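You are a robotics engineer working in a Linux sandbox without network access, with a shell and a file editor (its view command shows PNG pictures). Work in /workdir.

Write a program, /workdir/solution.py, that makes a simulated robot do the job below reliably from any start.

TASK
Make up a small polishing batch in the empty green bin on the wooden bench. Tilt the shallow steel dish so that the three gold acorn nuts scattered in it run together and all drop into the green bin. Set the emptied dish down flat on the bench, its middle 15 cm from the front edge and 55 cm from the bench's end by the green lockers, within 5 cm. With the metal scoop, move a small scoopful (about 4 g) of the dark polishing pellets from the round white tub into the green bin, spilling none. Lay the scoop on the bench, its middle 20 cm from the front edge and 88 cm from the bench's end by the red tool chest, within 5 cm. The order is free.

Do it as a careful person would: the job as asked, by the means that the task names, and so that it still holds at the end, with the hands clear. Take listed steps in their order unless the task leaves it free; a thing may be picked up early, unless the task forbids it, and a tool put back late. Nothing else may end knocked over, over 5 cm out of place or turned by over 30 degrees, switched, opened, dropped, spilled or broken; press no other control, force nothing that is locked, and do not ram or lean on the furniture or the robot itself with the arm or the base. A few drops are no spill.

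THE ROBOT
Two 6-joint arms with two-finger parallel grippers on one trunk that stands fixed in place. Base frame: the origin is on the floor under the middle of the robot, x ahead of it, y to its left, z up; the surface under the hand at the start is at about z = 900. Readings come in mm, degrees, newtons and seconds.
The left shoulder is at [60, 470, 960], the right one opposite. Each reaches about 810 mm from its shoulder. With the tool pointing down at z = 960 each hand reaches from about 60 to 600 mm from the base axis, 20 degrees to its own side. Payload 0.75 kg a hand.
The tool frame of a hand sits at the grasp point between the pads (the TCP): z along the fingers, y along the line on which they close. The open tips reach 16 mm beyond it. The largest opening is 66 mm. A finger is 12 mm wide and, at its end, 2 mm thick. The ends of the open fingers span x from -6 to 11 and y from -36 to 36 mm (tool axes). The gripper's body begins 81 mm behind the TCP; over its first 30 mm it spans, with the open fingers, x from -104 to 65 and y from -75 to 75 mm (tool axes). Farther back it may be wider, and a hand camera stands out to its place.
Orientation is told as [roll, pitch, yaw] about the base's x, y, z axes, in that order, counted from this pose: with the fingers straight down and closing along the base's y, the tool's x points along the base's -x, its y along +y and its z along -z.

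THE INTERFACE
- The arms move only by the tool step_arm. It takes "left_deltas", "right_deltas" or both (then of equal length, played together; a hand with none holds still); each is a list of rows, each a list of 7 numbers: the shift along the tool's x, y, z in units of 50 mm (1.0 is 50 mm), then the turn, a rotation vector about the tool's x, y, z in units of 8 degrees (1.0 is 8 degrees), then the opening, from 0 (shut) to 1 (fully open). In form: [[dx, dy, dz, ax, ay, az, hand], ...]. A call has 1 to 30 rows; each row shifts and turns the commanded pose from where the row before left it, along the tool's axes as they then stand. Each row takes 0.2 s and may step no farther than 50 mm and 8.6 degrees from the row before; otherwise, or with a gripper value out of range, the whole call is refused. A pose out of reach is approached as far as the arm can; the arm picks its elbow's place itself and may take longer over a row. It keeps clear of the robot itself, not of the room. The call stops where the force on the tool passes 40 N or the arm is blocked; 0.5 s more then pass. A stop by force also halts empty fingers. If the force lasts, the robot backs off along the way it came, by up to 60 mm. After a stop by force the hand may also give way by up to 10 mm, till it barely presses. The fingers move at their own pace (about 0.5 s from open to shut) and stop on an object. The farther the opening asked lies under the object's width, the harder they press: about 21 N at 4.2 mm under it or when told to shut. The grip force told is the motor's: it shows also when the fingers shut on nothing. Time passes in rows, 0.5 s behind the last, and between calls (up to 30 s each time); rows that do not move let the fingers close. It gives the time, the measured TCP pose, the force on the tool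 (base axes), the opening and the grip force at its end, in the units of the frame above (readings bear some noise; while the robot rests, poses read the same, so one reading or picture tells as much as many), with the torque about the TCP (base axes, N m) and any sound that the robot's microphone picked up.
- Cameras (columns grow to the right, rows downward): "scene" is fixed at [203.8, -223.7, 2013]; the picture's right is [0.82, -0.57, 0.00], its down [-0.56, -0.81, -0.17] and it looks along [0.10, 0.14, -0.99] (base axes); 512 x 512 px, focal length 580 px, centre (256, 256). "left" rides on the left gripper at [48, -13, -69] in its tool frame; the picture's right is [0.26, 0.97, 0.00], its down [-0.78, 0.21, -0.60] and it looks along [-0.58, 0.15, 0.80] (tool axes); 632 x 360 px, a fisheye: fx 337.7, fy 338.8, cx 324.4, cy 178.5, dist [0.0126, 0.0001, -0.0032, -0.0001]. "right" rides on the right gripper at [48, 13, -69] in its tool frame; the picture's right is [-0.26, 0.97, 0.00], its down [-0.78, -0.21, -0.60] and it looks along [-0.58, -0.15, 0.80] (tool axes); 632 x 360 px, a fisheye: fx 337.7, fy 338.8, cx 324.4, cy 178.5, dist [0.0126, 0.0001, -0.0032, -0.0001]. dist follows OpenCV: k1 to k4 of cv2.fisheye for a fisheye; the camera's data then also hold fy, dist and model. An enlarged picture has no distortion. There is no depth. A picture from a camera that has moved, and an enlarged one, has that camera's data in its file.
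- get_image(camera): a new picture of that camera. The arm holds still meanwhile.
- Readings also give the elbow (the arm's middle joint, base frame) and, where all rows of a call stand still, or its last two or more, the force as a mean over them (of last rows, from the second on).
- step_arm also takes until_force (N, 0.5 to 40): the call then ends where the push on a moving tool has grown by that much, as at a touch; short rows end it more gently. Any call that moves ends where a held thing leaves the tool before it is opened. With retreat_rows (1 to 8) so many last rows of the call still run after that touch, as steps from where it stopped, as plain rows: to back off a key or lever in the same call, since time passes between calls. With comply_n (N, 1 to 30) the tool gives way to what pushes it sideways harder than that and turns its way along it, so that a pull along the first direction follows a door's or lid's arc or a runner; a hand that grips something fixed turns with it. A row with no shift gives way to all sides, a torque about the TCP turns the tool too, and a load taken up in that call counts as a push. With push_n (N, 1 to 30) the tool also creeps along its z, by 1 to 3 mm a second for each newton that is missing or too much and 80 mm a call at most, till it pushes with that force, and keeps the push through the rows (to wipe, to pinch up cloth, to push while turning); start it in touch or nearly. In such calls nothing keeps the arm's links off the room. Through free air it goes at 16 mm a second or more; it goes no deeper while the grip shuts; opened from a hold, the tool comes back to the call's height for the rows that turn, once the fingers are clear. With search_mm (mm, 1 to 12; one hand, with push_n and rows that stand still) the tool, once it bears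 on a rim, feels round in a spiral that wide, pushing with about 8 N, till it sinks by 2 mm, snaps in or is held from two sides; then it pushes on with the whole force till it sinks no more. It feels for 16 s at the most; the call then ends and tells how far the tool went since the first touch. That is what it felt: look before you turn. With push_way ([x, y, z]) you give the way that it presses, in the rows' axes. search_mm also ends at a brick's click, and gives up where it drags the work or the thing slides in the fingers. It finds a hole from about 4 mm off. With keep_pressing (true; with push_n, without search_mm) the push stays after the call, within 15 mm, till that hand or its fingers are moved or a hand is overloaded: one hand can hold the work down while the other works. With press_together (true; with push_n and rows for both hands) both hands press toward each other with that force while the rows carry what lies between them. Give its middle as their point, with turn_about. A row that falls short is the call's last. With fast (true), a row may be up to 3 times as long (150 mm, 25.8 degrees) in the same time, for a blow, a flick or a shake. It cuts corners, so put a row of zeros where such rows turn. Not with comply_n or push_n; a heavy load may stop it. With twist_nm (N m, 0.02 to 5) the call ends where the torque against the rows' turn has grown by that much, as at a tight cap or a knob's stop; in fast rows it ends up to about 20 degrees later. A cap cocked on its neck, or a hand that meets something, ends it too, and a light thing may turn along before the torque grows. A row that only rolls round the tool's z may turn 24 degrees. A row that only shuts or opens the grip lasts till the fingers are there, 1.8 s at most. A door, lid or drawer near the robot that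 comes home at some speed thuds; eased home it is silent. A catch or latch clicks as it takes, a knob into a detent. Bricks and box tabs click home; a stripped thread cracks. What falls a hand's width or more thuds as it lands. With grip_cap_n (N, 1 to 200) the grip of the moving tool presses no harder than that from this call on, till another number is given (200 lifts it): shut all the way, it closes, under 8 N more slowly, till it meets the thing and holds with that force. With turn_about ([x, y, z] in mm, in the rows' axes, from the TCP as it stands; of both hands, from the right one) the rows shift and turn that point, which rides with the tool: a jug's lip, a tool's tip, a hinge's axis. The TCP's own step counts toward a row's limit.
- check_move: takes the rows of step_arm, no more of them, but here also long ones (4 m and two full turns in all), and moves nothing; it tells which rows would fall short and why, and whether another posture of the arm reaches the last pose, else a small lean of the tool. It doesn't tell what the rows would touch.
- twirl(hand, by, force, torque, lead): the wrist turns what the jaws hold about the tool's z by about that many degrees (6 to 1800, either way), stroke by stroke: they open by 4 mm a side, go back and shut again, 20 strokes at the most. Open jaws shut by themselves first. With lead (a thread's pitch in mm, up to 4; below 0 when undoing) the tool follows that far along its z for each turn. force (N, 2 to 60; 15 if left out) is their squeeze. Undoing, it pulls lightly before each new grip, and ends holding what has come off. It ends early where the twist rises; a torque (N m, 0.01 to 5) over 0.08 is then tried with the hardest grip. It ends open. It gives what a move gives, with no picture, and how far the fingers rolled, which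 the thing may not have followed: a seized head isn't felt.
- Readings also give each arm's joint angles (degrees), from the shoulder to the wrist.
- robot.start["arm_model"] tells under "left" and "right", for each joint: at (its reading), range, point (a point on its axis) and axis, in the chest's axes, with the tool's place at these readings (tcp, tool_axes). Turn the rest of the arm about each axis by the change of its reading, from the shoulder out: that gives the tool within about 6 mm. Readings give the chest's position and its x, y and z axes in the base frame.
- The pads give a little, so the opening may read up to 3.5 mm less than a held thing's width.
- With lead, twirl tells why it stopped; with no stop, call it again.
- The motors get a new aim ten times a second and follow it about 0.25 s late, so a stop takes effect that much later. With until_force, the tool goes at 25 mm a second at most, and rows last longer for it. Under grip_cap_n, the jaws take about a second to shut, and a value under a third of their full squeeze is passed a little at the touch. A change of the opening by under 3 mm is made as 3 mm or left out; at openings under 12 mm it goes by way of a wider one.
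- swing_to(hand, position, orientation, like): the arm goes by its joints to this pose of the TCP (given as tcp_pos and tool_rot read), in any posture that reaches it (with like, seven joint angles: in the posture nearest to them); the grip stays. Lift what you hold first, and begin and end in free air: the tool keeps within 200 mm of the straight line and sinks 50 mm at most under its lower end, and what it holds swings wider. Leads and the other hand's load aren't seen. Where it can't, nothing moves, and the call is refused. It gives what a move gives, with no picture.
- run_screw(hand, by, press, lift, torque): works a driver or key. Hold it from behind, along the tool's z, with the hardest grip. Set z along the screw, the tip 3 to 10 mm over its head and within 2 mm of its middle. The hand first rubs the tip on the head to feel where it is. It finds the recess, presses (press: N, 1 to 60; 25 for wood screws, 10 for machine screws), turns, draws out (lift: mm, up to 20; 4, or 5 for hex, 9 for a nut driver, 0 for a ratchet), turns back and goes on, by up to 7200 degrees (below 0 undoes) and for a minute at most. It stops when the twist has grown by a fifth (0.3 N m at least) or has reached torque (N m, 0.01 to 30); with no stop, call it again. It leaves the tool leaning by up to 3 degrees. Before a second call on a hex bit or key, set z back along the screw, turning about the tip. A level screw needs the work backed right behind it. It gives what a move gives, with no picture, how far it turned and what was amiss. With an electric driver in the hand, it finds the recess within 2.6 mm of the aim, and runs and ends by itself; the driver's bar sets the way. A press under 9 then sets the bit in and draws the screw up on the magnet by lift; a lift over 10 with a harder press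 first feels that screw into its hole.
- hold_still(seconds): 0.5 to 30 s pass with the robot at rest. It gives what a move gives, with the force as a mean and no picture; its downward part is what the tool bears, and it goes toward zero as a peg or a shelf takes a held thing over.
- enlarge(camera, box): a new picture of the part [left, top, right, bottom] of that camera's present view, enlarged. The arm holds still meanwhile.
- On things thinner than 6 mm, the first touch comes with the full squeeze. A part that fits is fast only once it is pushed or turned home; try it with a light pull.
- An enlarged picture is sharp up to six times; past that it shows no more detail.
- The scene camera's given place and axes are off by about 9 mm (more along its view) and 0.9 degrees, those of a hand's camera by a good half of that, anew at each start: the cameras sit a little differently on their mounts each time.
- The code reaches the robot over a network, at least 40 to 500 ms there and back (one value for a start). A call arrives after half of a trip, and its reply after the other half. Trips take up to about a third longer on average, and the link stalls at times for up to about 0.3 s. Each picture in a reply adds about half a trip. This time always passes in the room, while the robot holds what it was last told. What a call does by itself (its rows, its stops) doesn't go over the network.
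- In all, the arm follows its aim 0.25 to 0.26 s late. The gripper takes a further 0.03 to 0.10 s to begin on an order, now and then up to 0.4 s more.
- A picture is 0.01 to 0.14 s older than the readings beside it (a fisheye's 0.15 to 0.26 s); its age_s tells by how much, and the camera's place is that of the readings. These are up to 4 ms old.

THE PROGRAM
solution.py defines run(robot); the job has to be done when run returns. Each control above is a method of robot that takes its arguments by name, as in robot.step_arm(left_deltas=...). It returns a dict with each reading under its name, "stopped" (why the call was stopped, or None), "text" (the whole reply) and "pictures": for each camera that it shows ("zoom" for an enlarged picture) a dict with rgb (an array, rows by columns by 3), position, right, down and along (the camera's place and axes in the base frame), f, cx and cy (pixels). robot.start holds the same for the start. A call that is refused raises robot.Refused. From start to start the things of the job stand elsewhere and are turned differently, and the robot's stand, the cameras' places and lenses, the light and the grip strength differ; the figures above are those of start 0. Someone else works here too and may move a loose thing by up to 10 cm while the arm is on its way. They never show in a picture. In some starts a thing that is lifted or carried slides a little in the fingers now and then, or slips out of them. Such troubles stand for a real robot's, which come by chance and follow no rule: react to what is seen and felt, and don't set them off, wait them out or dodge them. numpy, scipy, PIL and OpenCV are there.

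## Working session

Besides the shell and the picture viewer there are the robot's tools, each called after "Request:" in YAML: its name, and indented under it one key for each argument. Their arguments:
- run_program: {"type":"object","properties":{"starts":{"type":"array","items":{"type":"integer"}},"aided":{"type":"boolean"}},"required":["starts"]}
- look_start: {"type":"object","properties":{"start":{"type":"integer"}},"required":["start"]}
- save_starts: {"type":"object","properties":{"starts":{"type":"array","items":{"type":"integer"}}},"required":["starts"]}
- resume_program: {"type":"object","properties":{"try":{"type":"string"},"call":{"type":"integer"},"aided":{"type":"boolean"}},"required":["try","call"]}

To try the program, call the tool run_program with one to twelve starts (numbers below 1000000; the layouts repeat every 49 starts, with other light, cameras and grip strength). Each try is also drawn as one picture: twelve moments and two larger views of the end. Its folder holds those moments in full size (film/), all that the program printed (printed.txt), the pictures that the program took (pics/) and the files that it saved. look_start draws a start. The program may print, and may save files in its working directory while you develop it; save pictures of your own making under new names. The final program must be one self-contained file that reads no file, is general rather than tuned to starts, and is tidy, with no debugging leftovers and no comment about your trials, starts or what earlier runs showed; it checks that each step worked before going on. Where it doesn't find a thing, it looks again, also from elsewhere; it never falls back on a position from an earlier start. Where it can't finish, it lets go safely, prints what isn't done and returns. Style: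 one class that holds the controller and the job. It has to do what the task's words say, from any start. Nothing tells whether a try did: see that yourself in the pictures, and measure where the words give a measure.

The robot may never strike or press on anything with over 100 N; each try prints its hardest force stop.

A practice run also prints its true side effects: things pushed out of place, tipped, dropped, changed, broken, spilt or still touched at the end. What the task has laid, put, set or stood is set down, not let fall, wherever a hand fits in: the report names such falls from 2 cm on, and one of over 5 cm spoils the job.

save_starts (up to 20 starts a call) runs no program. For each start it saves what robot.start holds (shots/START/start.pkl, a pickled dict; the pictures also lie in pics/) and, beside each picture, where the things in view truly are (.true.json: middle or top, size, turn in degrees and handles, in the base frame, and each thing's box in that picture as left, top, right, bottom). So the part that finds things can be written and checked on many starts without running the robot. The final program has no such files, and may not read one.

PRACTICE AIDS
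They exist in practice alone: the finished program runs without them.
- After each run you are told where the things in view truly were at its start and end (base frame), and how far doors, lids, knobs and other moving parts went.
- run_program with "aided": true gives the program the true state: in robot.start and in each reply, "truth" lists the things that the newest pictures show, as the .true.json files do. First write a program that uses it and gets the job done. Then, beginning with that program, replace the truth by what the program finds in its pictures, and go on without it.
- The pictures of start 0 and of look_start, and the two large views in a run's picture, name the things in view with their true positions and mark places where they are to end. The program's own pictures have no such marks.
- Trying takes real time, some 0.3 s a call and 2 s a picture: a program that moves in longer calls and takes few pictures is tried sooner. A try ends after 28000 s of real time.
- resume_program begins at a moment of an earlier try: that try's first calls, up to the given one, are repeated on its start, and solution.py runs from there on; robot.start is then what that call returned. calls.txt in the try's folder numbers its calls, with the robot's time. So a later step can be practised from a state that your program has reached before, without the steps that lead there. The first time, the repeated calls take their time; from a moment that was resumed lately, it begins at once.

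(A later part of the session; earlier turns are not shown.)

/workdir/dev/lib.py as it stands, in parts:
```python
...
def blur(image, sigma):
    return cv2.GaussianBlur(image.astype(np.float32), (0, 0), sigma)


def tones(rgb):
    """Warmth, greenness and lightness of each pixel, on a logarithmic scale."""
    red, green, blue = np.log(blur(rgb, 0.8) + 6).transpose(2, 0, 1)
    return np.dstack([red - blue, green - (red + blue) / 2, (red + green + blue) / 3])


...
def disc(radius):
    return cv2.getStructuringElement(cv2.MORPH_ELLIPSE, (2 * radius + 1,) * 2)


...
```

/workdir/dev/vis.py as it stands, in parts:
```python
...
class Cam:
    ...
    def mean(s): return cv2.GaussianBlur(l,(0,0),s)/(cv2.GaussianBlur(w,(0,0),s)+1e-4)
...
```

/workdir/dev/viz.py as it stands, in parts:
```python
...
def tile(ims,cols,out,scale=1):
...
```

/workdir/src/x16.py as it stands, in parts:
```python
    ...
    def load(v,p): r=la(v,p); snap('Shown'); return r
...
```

View /workdir/dev/m2.png

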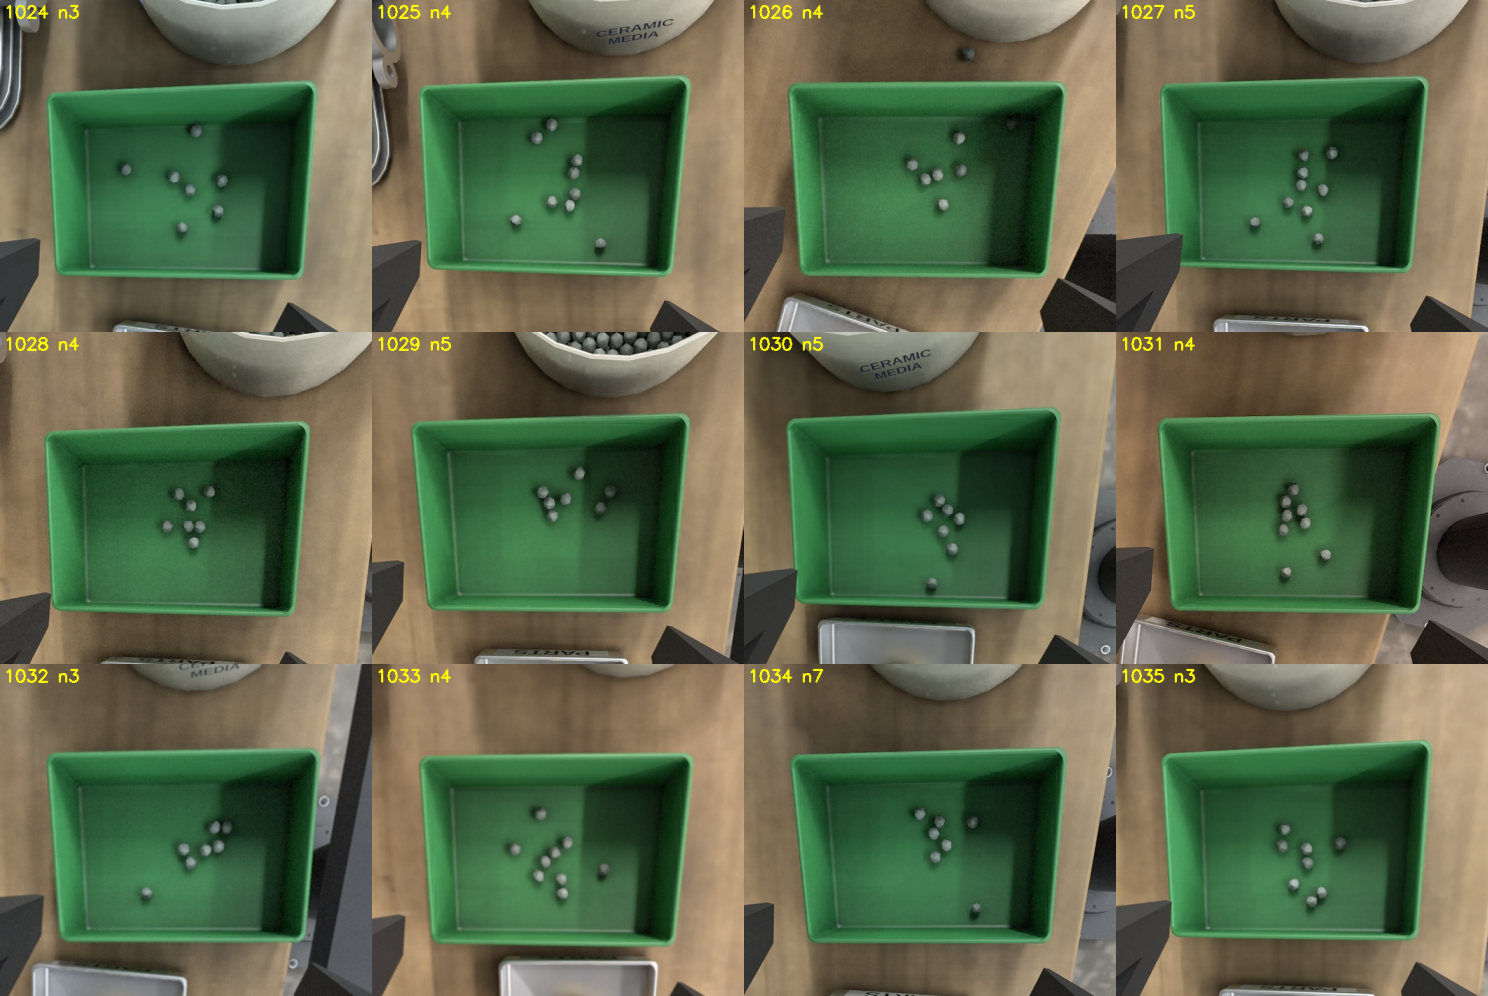

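View /workdir/dev/m3.png

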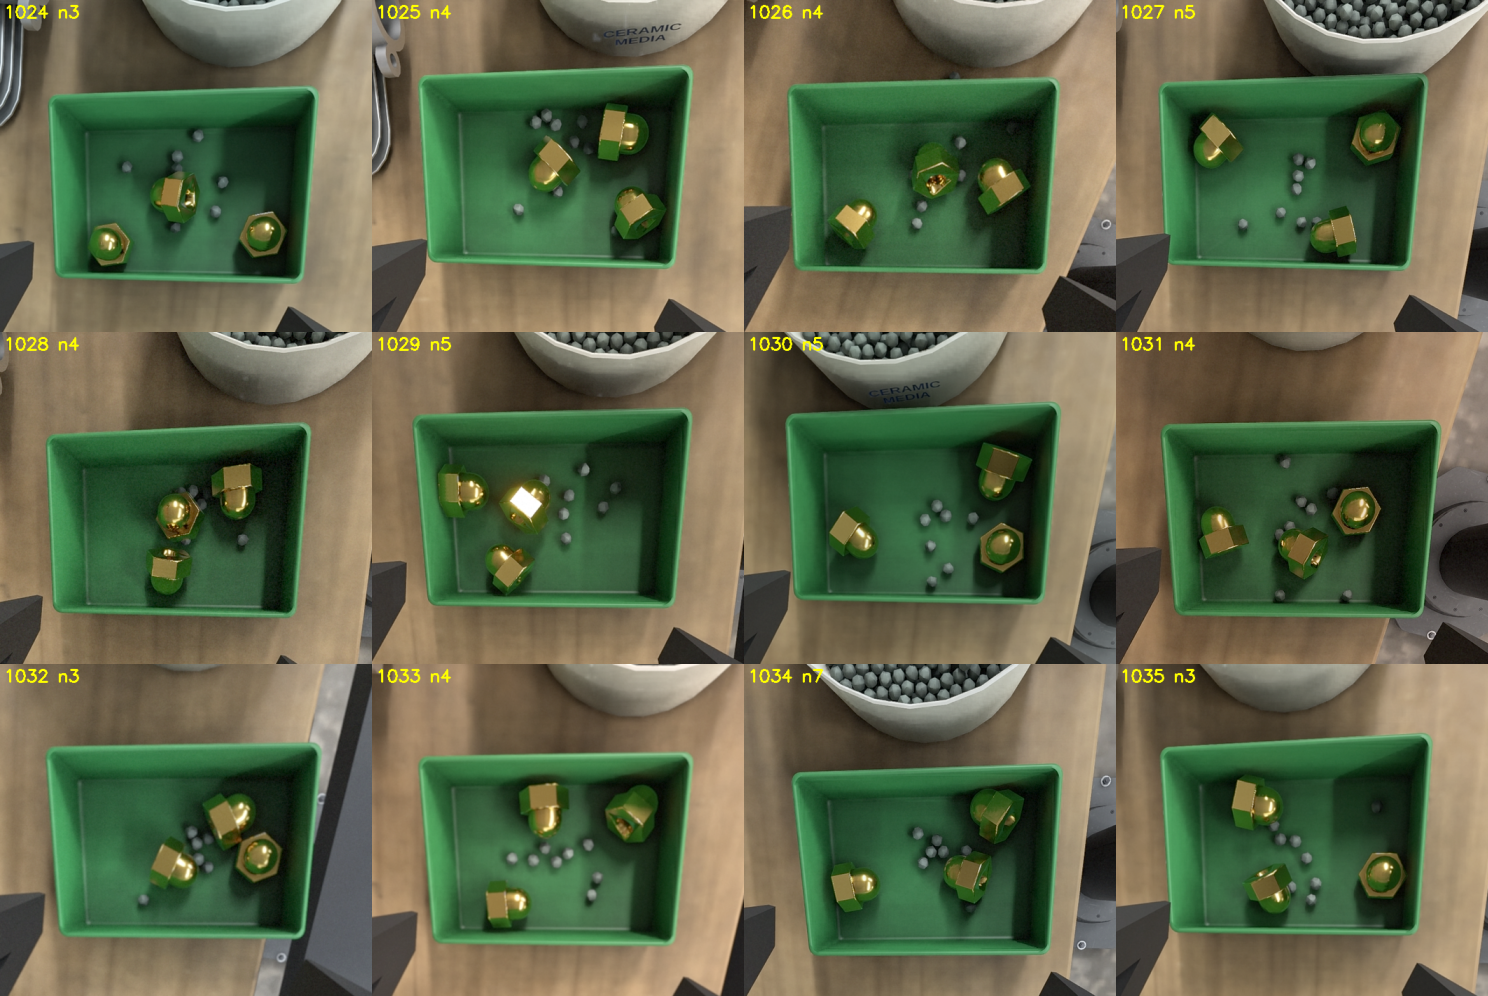

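View /workdir/dev/m.png

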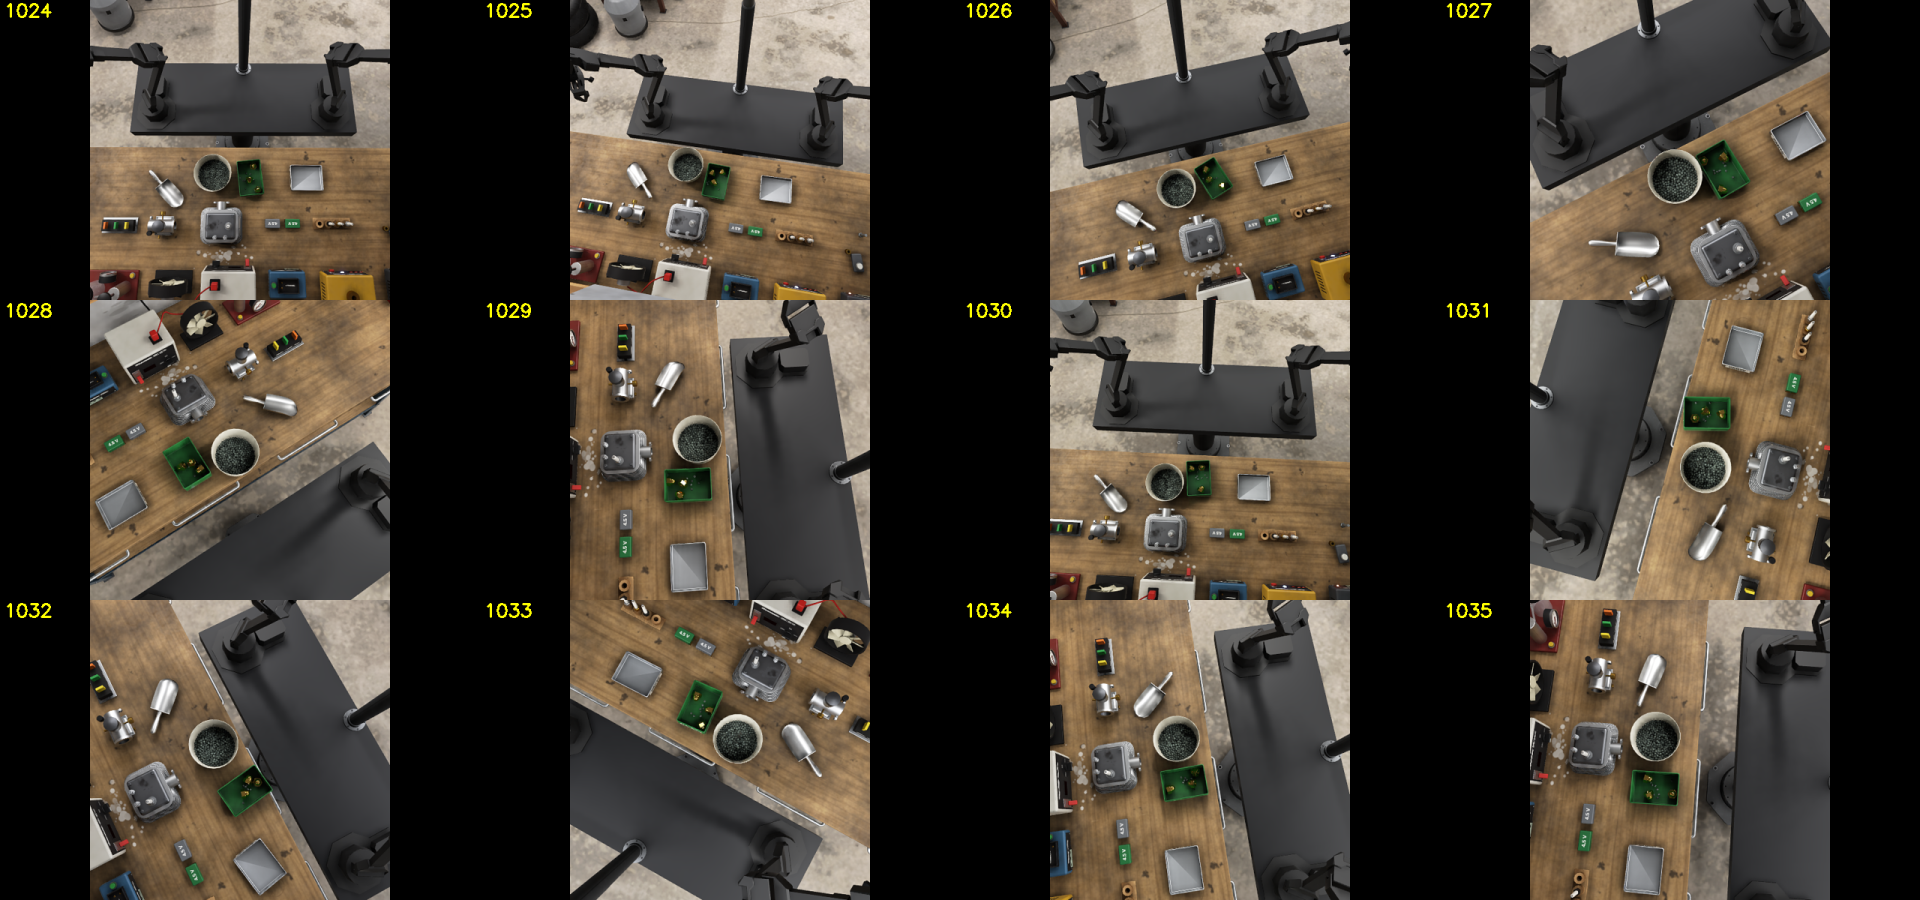

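```bash
cd /workdir; ls runs/*/rec.pkl | sed 's/_start.*//' | uniq -c; for n in 19 20 21; do echo "--- x$n"; cat src/x$n.py | cut -c1-200 | head -40; done; ls runs/050_start1026/pics | grep zoom.png | tr '\n' ' '
```

```text
     10 runs/041
      6 runs/042
     12 runs/043
      6 runs/047
--- x19
def experiment(j):
    j.prepare(); j.robot.calls.clear(); rec=[]; n=[0]
    def area(shown):
        j.carry('scoop',shown,step=30,swing=6)
        pose=chain(j.pose('right'),j.held['scoop']); v=j.look_at('left',place(pose,NOSE),55)
        u=project(v,place(pose,[104,0,14])).astype(int); x,y=np.clip(u-110,0,632-220)
        j.robot.calls.clear()
        return round(load_area(v,pose)),v.rgb[y:y+220,x:x+220].copy()
    def work():
        j.check_seat(); tub=j.things['tub'][0]
        shown,=scoop_way(tub,185,[(5,128,55)]); j.bring('scoop',shown); load=0
        w=j.plan_tipping(j.grasp('scoop'),'bin'); h=bearing(w[0][1][:,0]); p=np.degrees(np.arcsin(-w[0][1][2,0]))
        def dwell():
            t,=scoop_way(tub,h,[(0,115,p+4)]); j.carry('scoop',t,step=15,swing=4); j.robot.hold_still(seconds=20); A.append(area(shown))
        def trip():
            j.carry('scoop',w[0],step=30,swing=6); A.append(area(shown))
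        for d in range(5):
            j.dig(min(max(2*(9-load),0)+4,18)); j.carry('scoop',shown,step=15,swing=4)
            A=[area(shown)]; load=A[0][0]/35
            if load>=6.5:
                s=n[0]%2; n[0]+=1
                for f in ((dwell,trip),(trip,dwell))[s]: f()
                load=A[-1][0]/35
                rec.append((s,round(p),A))
            if load>10 or load<0.5: j.tip_scoop('tub'); load=0
        j.tip_scoop('tub')
    for k in range(5):
        scoop=j.search('scoop'); j.search('tub')
        grasp=max(DIGGING_GRASPS,key=lambda g:min(j.merit_at('scoop',g,scoop),12))
        if j.merit_at('scoop',grasp,scoop)<-50:
            j.handle('scoop',max(SHIFTING_GRASPS,key=lambda g:j.merit_at('scoop',g,scoop))); continue
        j.handle('scoop',grasp,work)
        pickle.dump(rec,open('rec.pkl','wb'))
    j.robot.calls.clear()
    print('pel',len(pellets_in(*j.inspect('bin'))),len(rec))
--- x20
def experiment(j):
    spy(j); g=globals(); f=g['load_area']
    def la(v,p):
        j.look('right'); j.marks.append(('seat',len(j.robot.calls)-1,j.held['scoop'],j.pose('right'))); return f(v,p)
    g['load_area']=la
    j.do(); print()
--- x21
def experiment(j):
    j.prepare(); j.robot.calls.clear(); cap=[200]
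    def grip(hand,opening):
        j.jaws[hand]=opening
        j.now=j.robot.step_arm(**{hand+'_deltas':[[0.0]*6+[opening]]*(2 if opening else 6)},grip_cap_n=cap[0])
    j.grip=grip
    def seat():
        j.look('right'); j.robot.calls.clear(); return place(inverse(j.pose('right')),T(j,'scoop')['centre'])[2]
    def work():
        z=seat(); tub=j.things['tub'][0]
        shown,=scoop_way(tub,185,[(5,128,55)]); j.bring('scoop',shown); Z=[seat()-z]
        try:
            for d in range(5):
                j.dig(12); j.carry('scoop',shown,step=15,swing=4); Z.append(seat()-z)
                if Z[-1]>20: break
                if d==2: j.tip_scoop('tub')
            j.tip_scoop('tub')
        finally: print('cap',cap[0],'F %.0f'%j.now['right_grip_force'],np.int32(Z))
    for k in range(4):
        scoop=j.search('scoop'); j.search('tub'); cap[0]=(200,20,20,200)[k]
        grasp=max(DIGGING_GRASPS,key=lambda g:min(j.merit_at('scoop',g,scoop),12))
        if j.merit_at('scoop',grasp,scoop)<-50:
            j.handle('scoop',max(SHIFTING_GRASPS,key=lambda g:j.merit_at('scoop',g,scoop))); continue
        j.handle('scoop',grasp,work)
003_zoom.png 004_zoom.png 005_zoom.png 006_zoom.png 040_zoom.png 042_zoom.png 044_zoom.png 046_zoom.png 048_zoom.png 051_zoom.png 054_zoom.png 055_zoom.png 068_zoom.png 070_zoom.png 077_zoom.png 080_zoom.png 083_zoom.png 084_zoom.png 117_zoom.png 127_zoom.png 137_zoom.png 157_zoom.png 159_zoom.png 162_zoom.png 165_zoom.png 169_zoom.png 203_zoom.png 204_zoom.png 206_zoom.png 208_zoom.png 210_zoom.png 213_zoom.png 214_zoom.png 
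```

```bash
cd /workdir/dev; python3 - <<'E'
import glob,pickle,numpy as np,cv2
from viz import tile
rows=[]
for f in sorted(glob.glob('../runs/04[37]*/rec.pkl')):
    for s,p,A in pickle.load(open(f,'rb')):
        k=1 if ('043' in f and s==1) else 2
        rows.append((A[k-1][0]/35,A[k][0]/35,p))
R=np.array(rows); lost=R[:,0]-R[:,1]>0.65
for a,b in ((0,6.5),(6.5,7.5),(7.5,8.5),(8.5,10),(10,12),(12,30)):
    m=(R[:,0]>=a)&(R[:,0]<b); print('load',a,b,m.sum(),lost[m].sum())
for p in np.unique(R[:,2]): m=R[:,2]==p; print('pitch',p,m.sum(),lost[m].sum())
ims=[cv2.imread('../runs/050_start1026/pics/%s_zoom.png'%n)[...,::-1] for n in ('117','127','137','159')]
tile(ims,2,'m.png')
E
```

```text
load 0 6.5 10 0
load 6.5 7.5 43 3
load 7.5 8.5 71 7
load 8.5 10 115 7
load 10 12 59 12
load 12 30 2 1
pitch 45.0 22 0
pitch 50.0 3 0
pitch 55.0 15 2
pitch 60.0 54 5
pitch 65.0 87 7
pitch 70.0 39 6
pitch 75.0 80 10
```

View /workdir/dev/m.png

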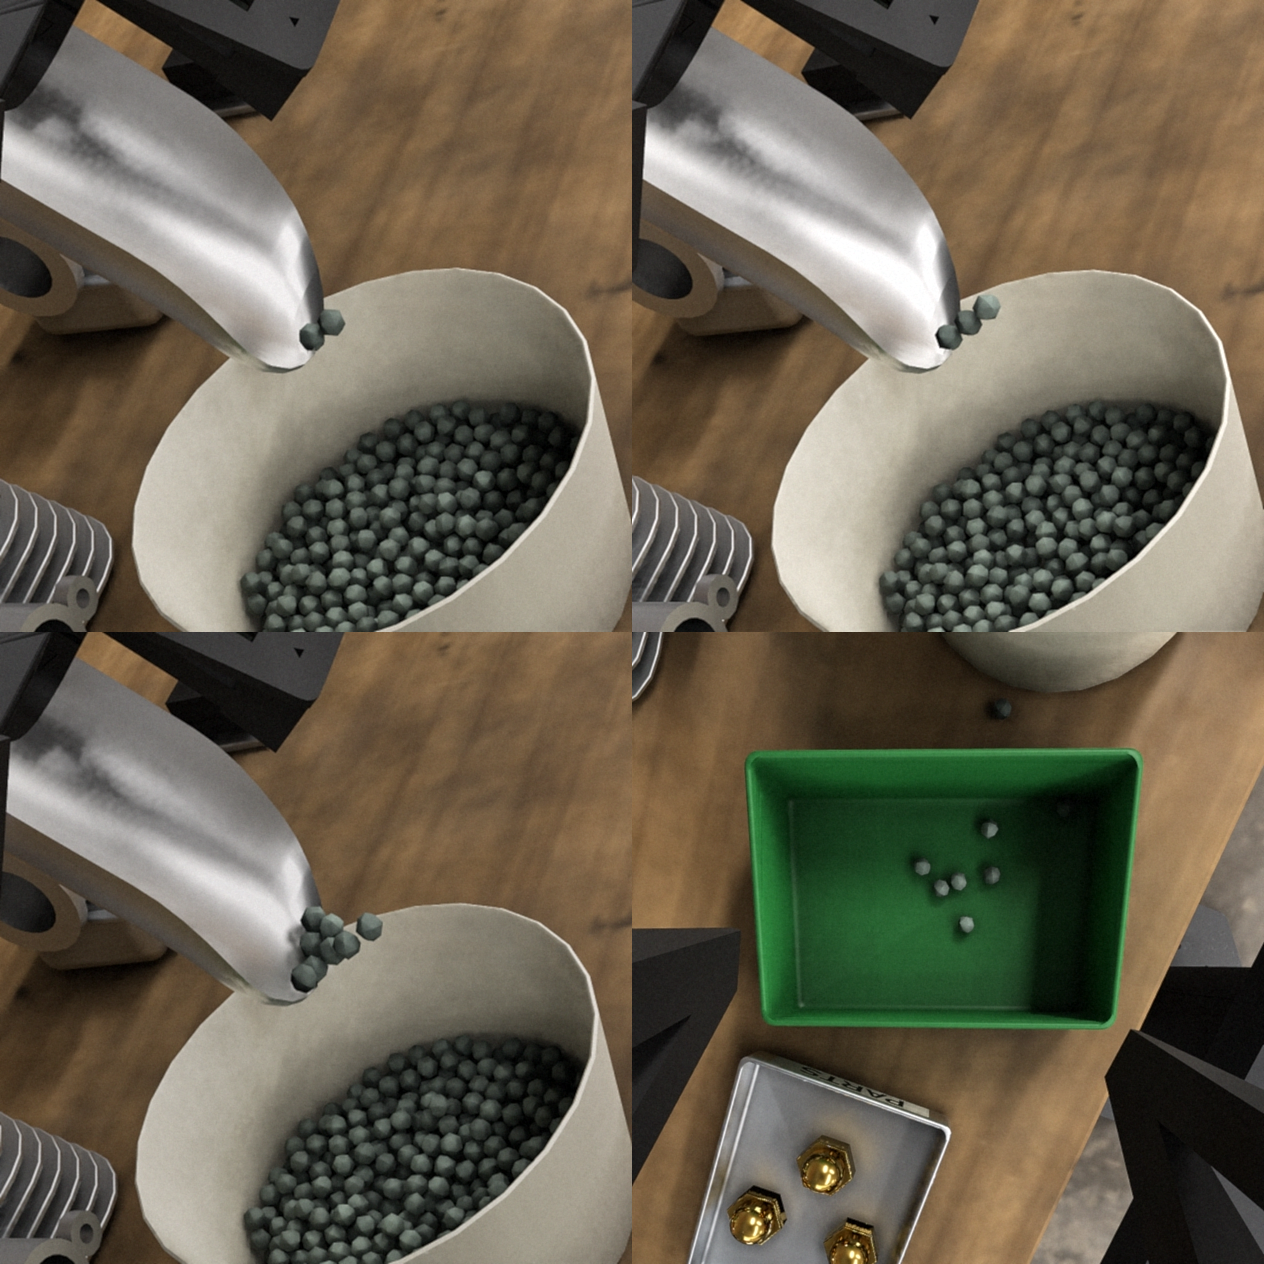

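```bash
cd /workdir/dev; cat > oh.py <<'E'
import glob,pickle,numpy as np,cv2
from viz import tile
from lib import tones,disc
L=[]
for f in sorted(glob.glob('../runs/04[37]*/rec.pkl')):
    for s,p,A in pickle.load(open(f,'rb')):
        k=1 if ('043' in f and s==1) else 2
        L.append((A[k-1][0]/35,A[k][0]/35,p,A[k-1][1],A[k][1],f[8:20]))
if __name__=='__main__':
    lost=[l for l in L if l[0]-l[1]>0.65 and l[0]<10.3]
    ims=[]
    for l in lost:
        im=np.hstack([l[3][30:190,30:200],l[4][30:190,30:200]]).copy(); cv2.putText(im,'%.1f>%.1f p%d'%l[:3],(3,150),0,.5,(255,0,0),1); ims.append(im)
    print(len(lost)); tile(ims,5,'m.png')
E
python3 oh.py
```

```text
18
```

View /workdir/dev/m.png

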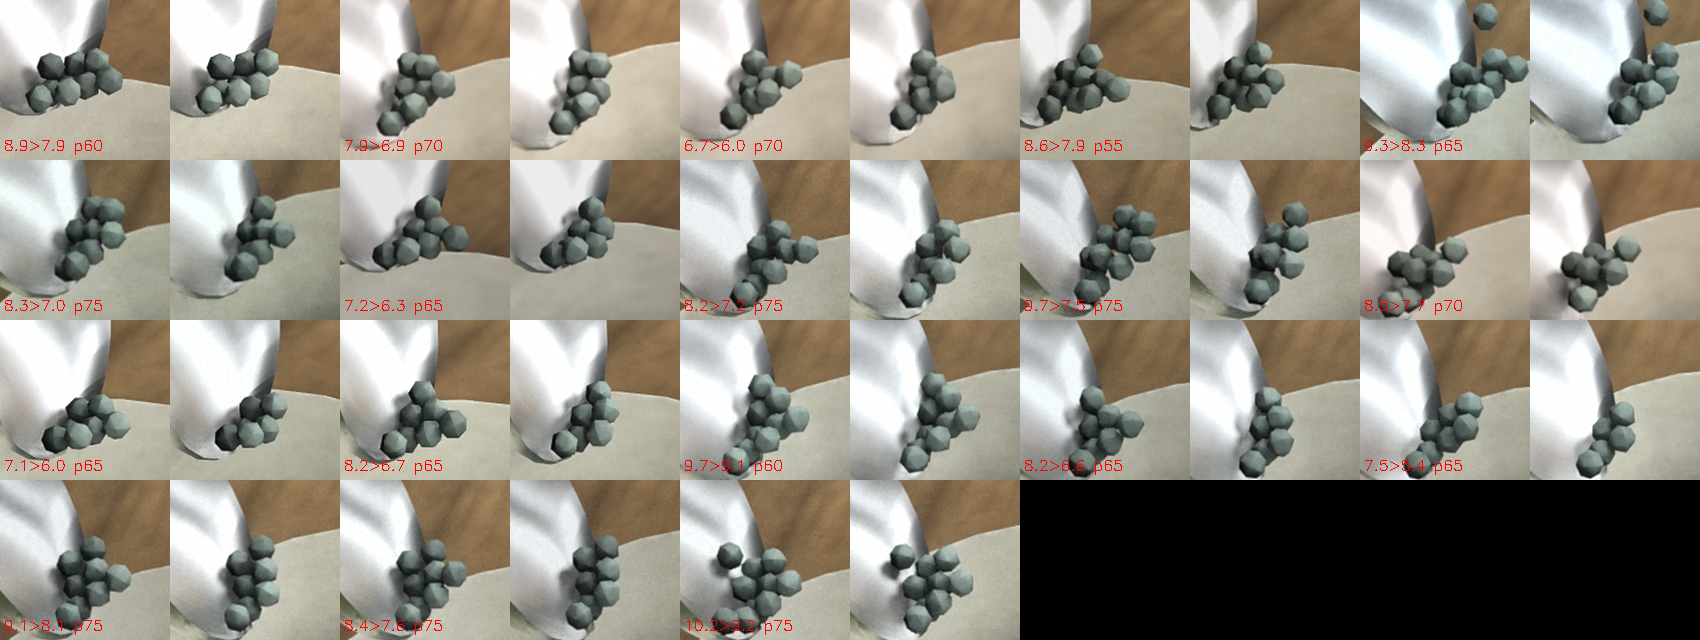

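```bash
cd /workdir/dev; cat > oh2.py <<'E'
from oh import *
from lib import wood_tone,blur
def mask(im):
    t=tones(im); t=t-np.median(t[:40,180:].reshape(-1,3),0)
    warm,green,light=[blur(t[...,k],1.5) for k in range(3)]
    wall=np.zeros(warm.shape,bool); wall[165:,150:]=True
    cooler,greener=warm/np.median(warm[wall])-1,green-np.median(green[wall])
    m=(np.hypot((cooler-.42)/.28,(greener-.07)/.058)<1)&(im.max(2)<240)
    m=cv2.morphologyEx(m.astype(np.uint8),cv2.MORPH_OPEN,disc(6))
    return m
M=[mask(l[3]) for l in L]
ok=np.array([m.sum()>1500 for m in M]); lost=np.array([l[0]-l[1]>.65 for l in L]); small=np.array([l[0]<10.3 for l in L])
print(ok.sum(),len(L))
from scipy.stats import rankdata
def ext(m,a):
    y,x=np.nonzero(m); d=x*np.cos(np.radians(a))+y*np.sin(np.radians(a)); return np.percentile(d,99.7)-np.percentile(d,3)
s=ok&small
for a in (0,10,20,25,30,35,40,50):
    e=np.array([ext(m,a) if o else 0 for m,o in zip(M,ok)]); r=rankdata(e[s])/s.sum(); print(a,'auc %.2f'%r[lost[s]].mean(),np.round(np.sort(r[lost[s]]),2))
e=np.array([ext(m,25) if o else 0 for m,o in zip(M,ok)]); order=[i for i in np.argsort(-e) if s[i]][::3]
ims=[]
for i in order:
    im=L[i][3][40:190,40:190].copy(); cv2.putText(im,'%d %s'%(e[i],'LOST'*int(lost[i])),(3,145),0,.5,(255,0,0),1); ims.append(im)
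tile(ims,13,'m.png',.9)
E
python3 oh2.py
```

```text
298 300
0 auc 0.58 [0.1 0.1 0.2 0.3 0.4 0.4 0.4 0.5 0.7 0.7 0.7 0.7 0.8 0.8 0.8 0.9 0.9 0.9]
10 auc 0.55 [0.1 0.2 0.2 0.2 0.3 0.4 0.4 0.5 0.5 0.6 0.6 0.7 0.7 0.8 0.9 0.9 0.9 1. ]
20 auc 0.53 [0.1 0.1 0.2 0.2 0.3 0.4 0.4 0.5 0.5 0.5 0.6 0.7 0.7 0.8 0.9 0.9 1.  1. ]
25 auc 0.53 [0.  0.  0.2 0.2 0.3 0.4 0.4 0.4 0.5 0.5 0.7 0.8 0.8 0.8 0.9 0.9 1.  1. ]
30 auc 0.54 [0.  0.  0.2 0.2 0.2 0.3 0.3 0.4 0.6 0.6 0.7 0.7 0.8 0.8 0.9 0.9 1.  1. ]
35 auc 0.54 [0.  0.1 0.2 0.2 0.2 0.3 0.3 0.5 0.7 0.7 0.7 0.8 0.8 0.8 0.9 0.9 1.  1. ]
40 auc 0.54 [0.  0.1 0.2 0.2 0.2 0.2 0.3 0.5 0.6 0.7 0.7 0.7 0.8 0.8 0.9 0.9 1.  1. ]
50 auc 0.54 [0.  0.1 0.1 0.2 0.2 0.2 0.3 0.4 0.6 0.7 0.7 0.8 0.8 0.8 0.8 0.9 1.  1. ]
```

View /workdir/dev/m.png

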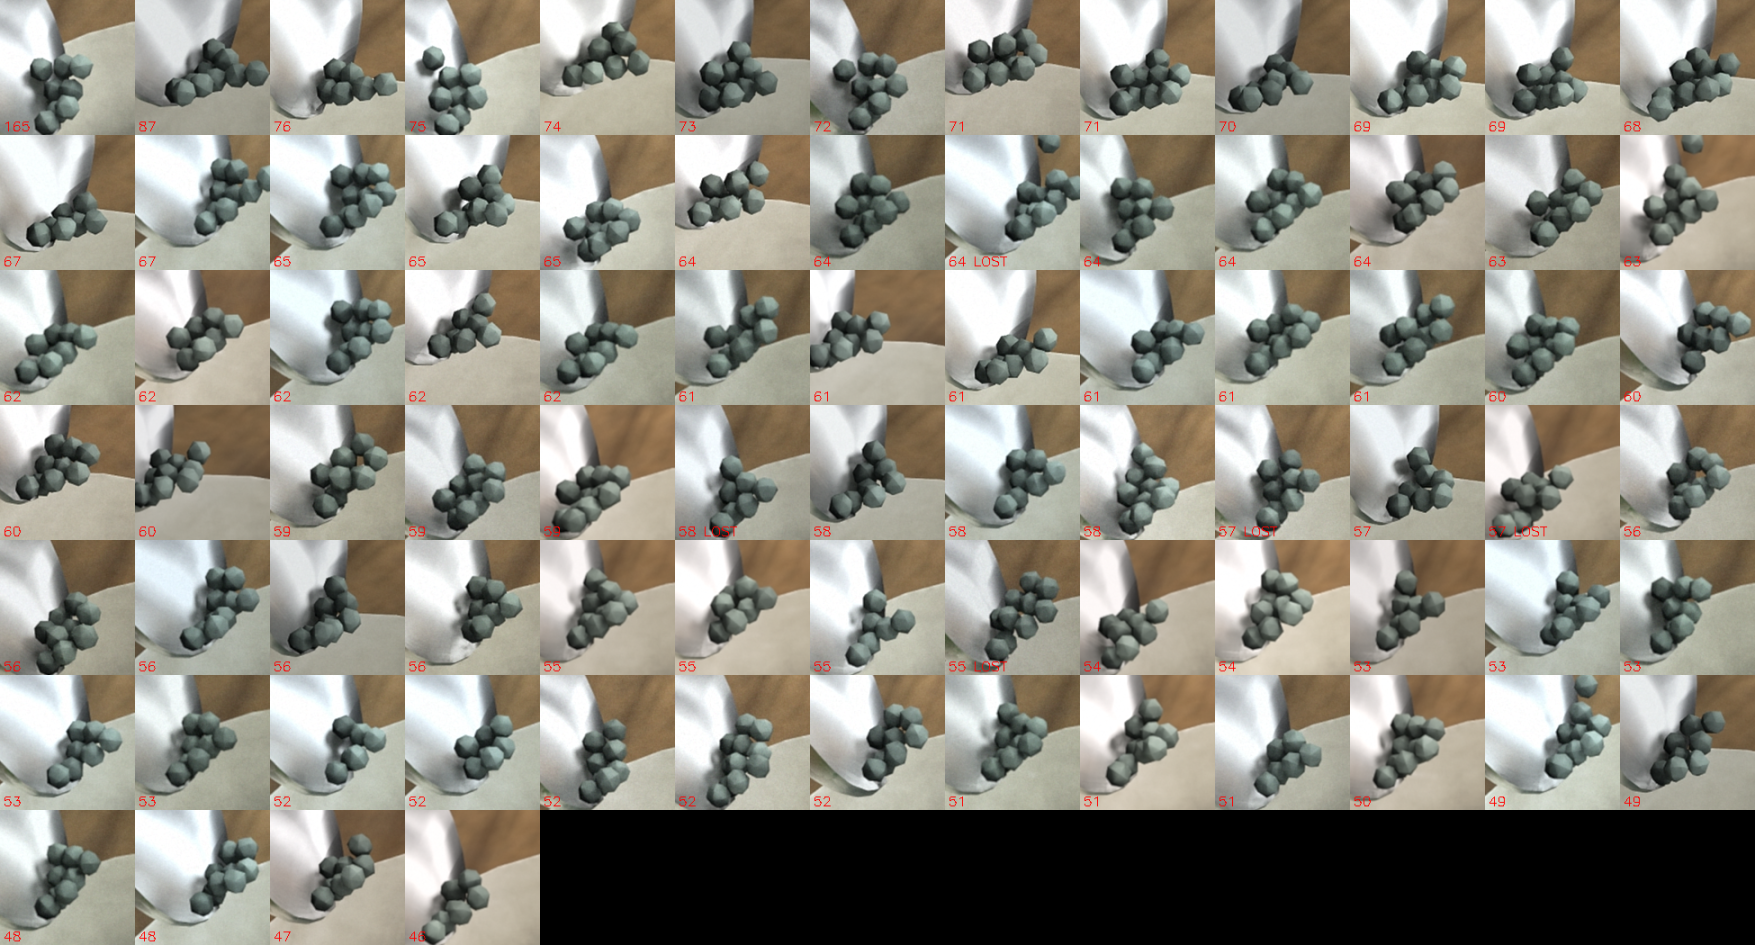

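```bash
cd /workdir; md5sum solution.py runs/050_start1024/solution.py; python3 -m py_compile solution.py && grep -n -E "open\(|pickle|truth|imwrite" solution.py; grep -n "print(" solution.py; cat runs/050_*/printed.txt | sort | uniq -c
```

```text
9d6cae228042e6e730415bfe15a36697  solution.py
9d6cae228042e6e730415bfe15a36697  runs/050_start1024/solution.py
999:            print(f"Interrupted: {trouble}")
1168:            print("Not done: the whole job")
1175:                print(f"Not done: {title}")
      1 Interrupted: the dish is not in the hand
      4 Interrupted: the scoop has been moved
      4 Interrupted: the scoop has slid in the fingers
      3 Interrupted: the scoop is not in the hand
```

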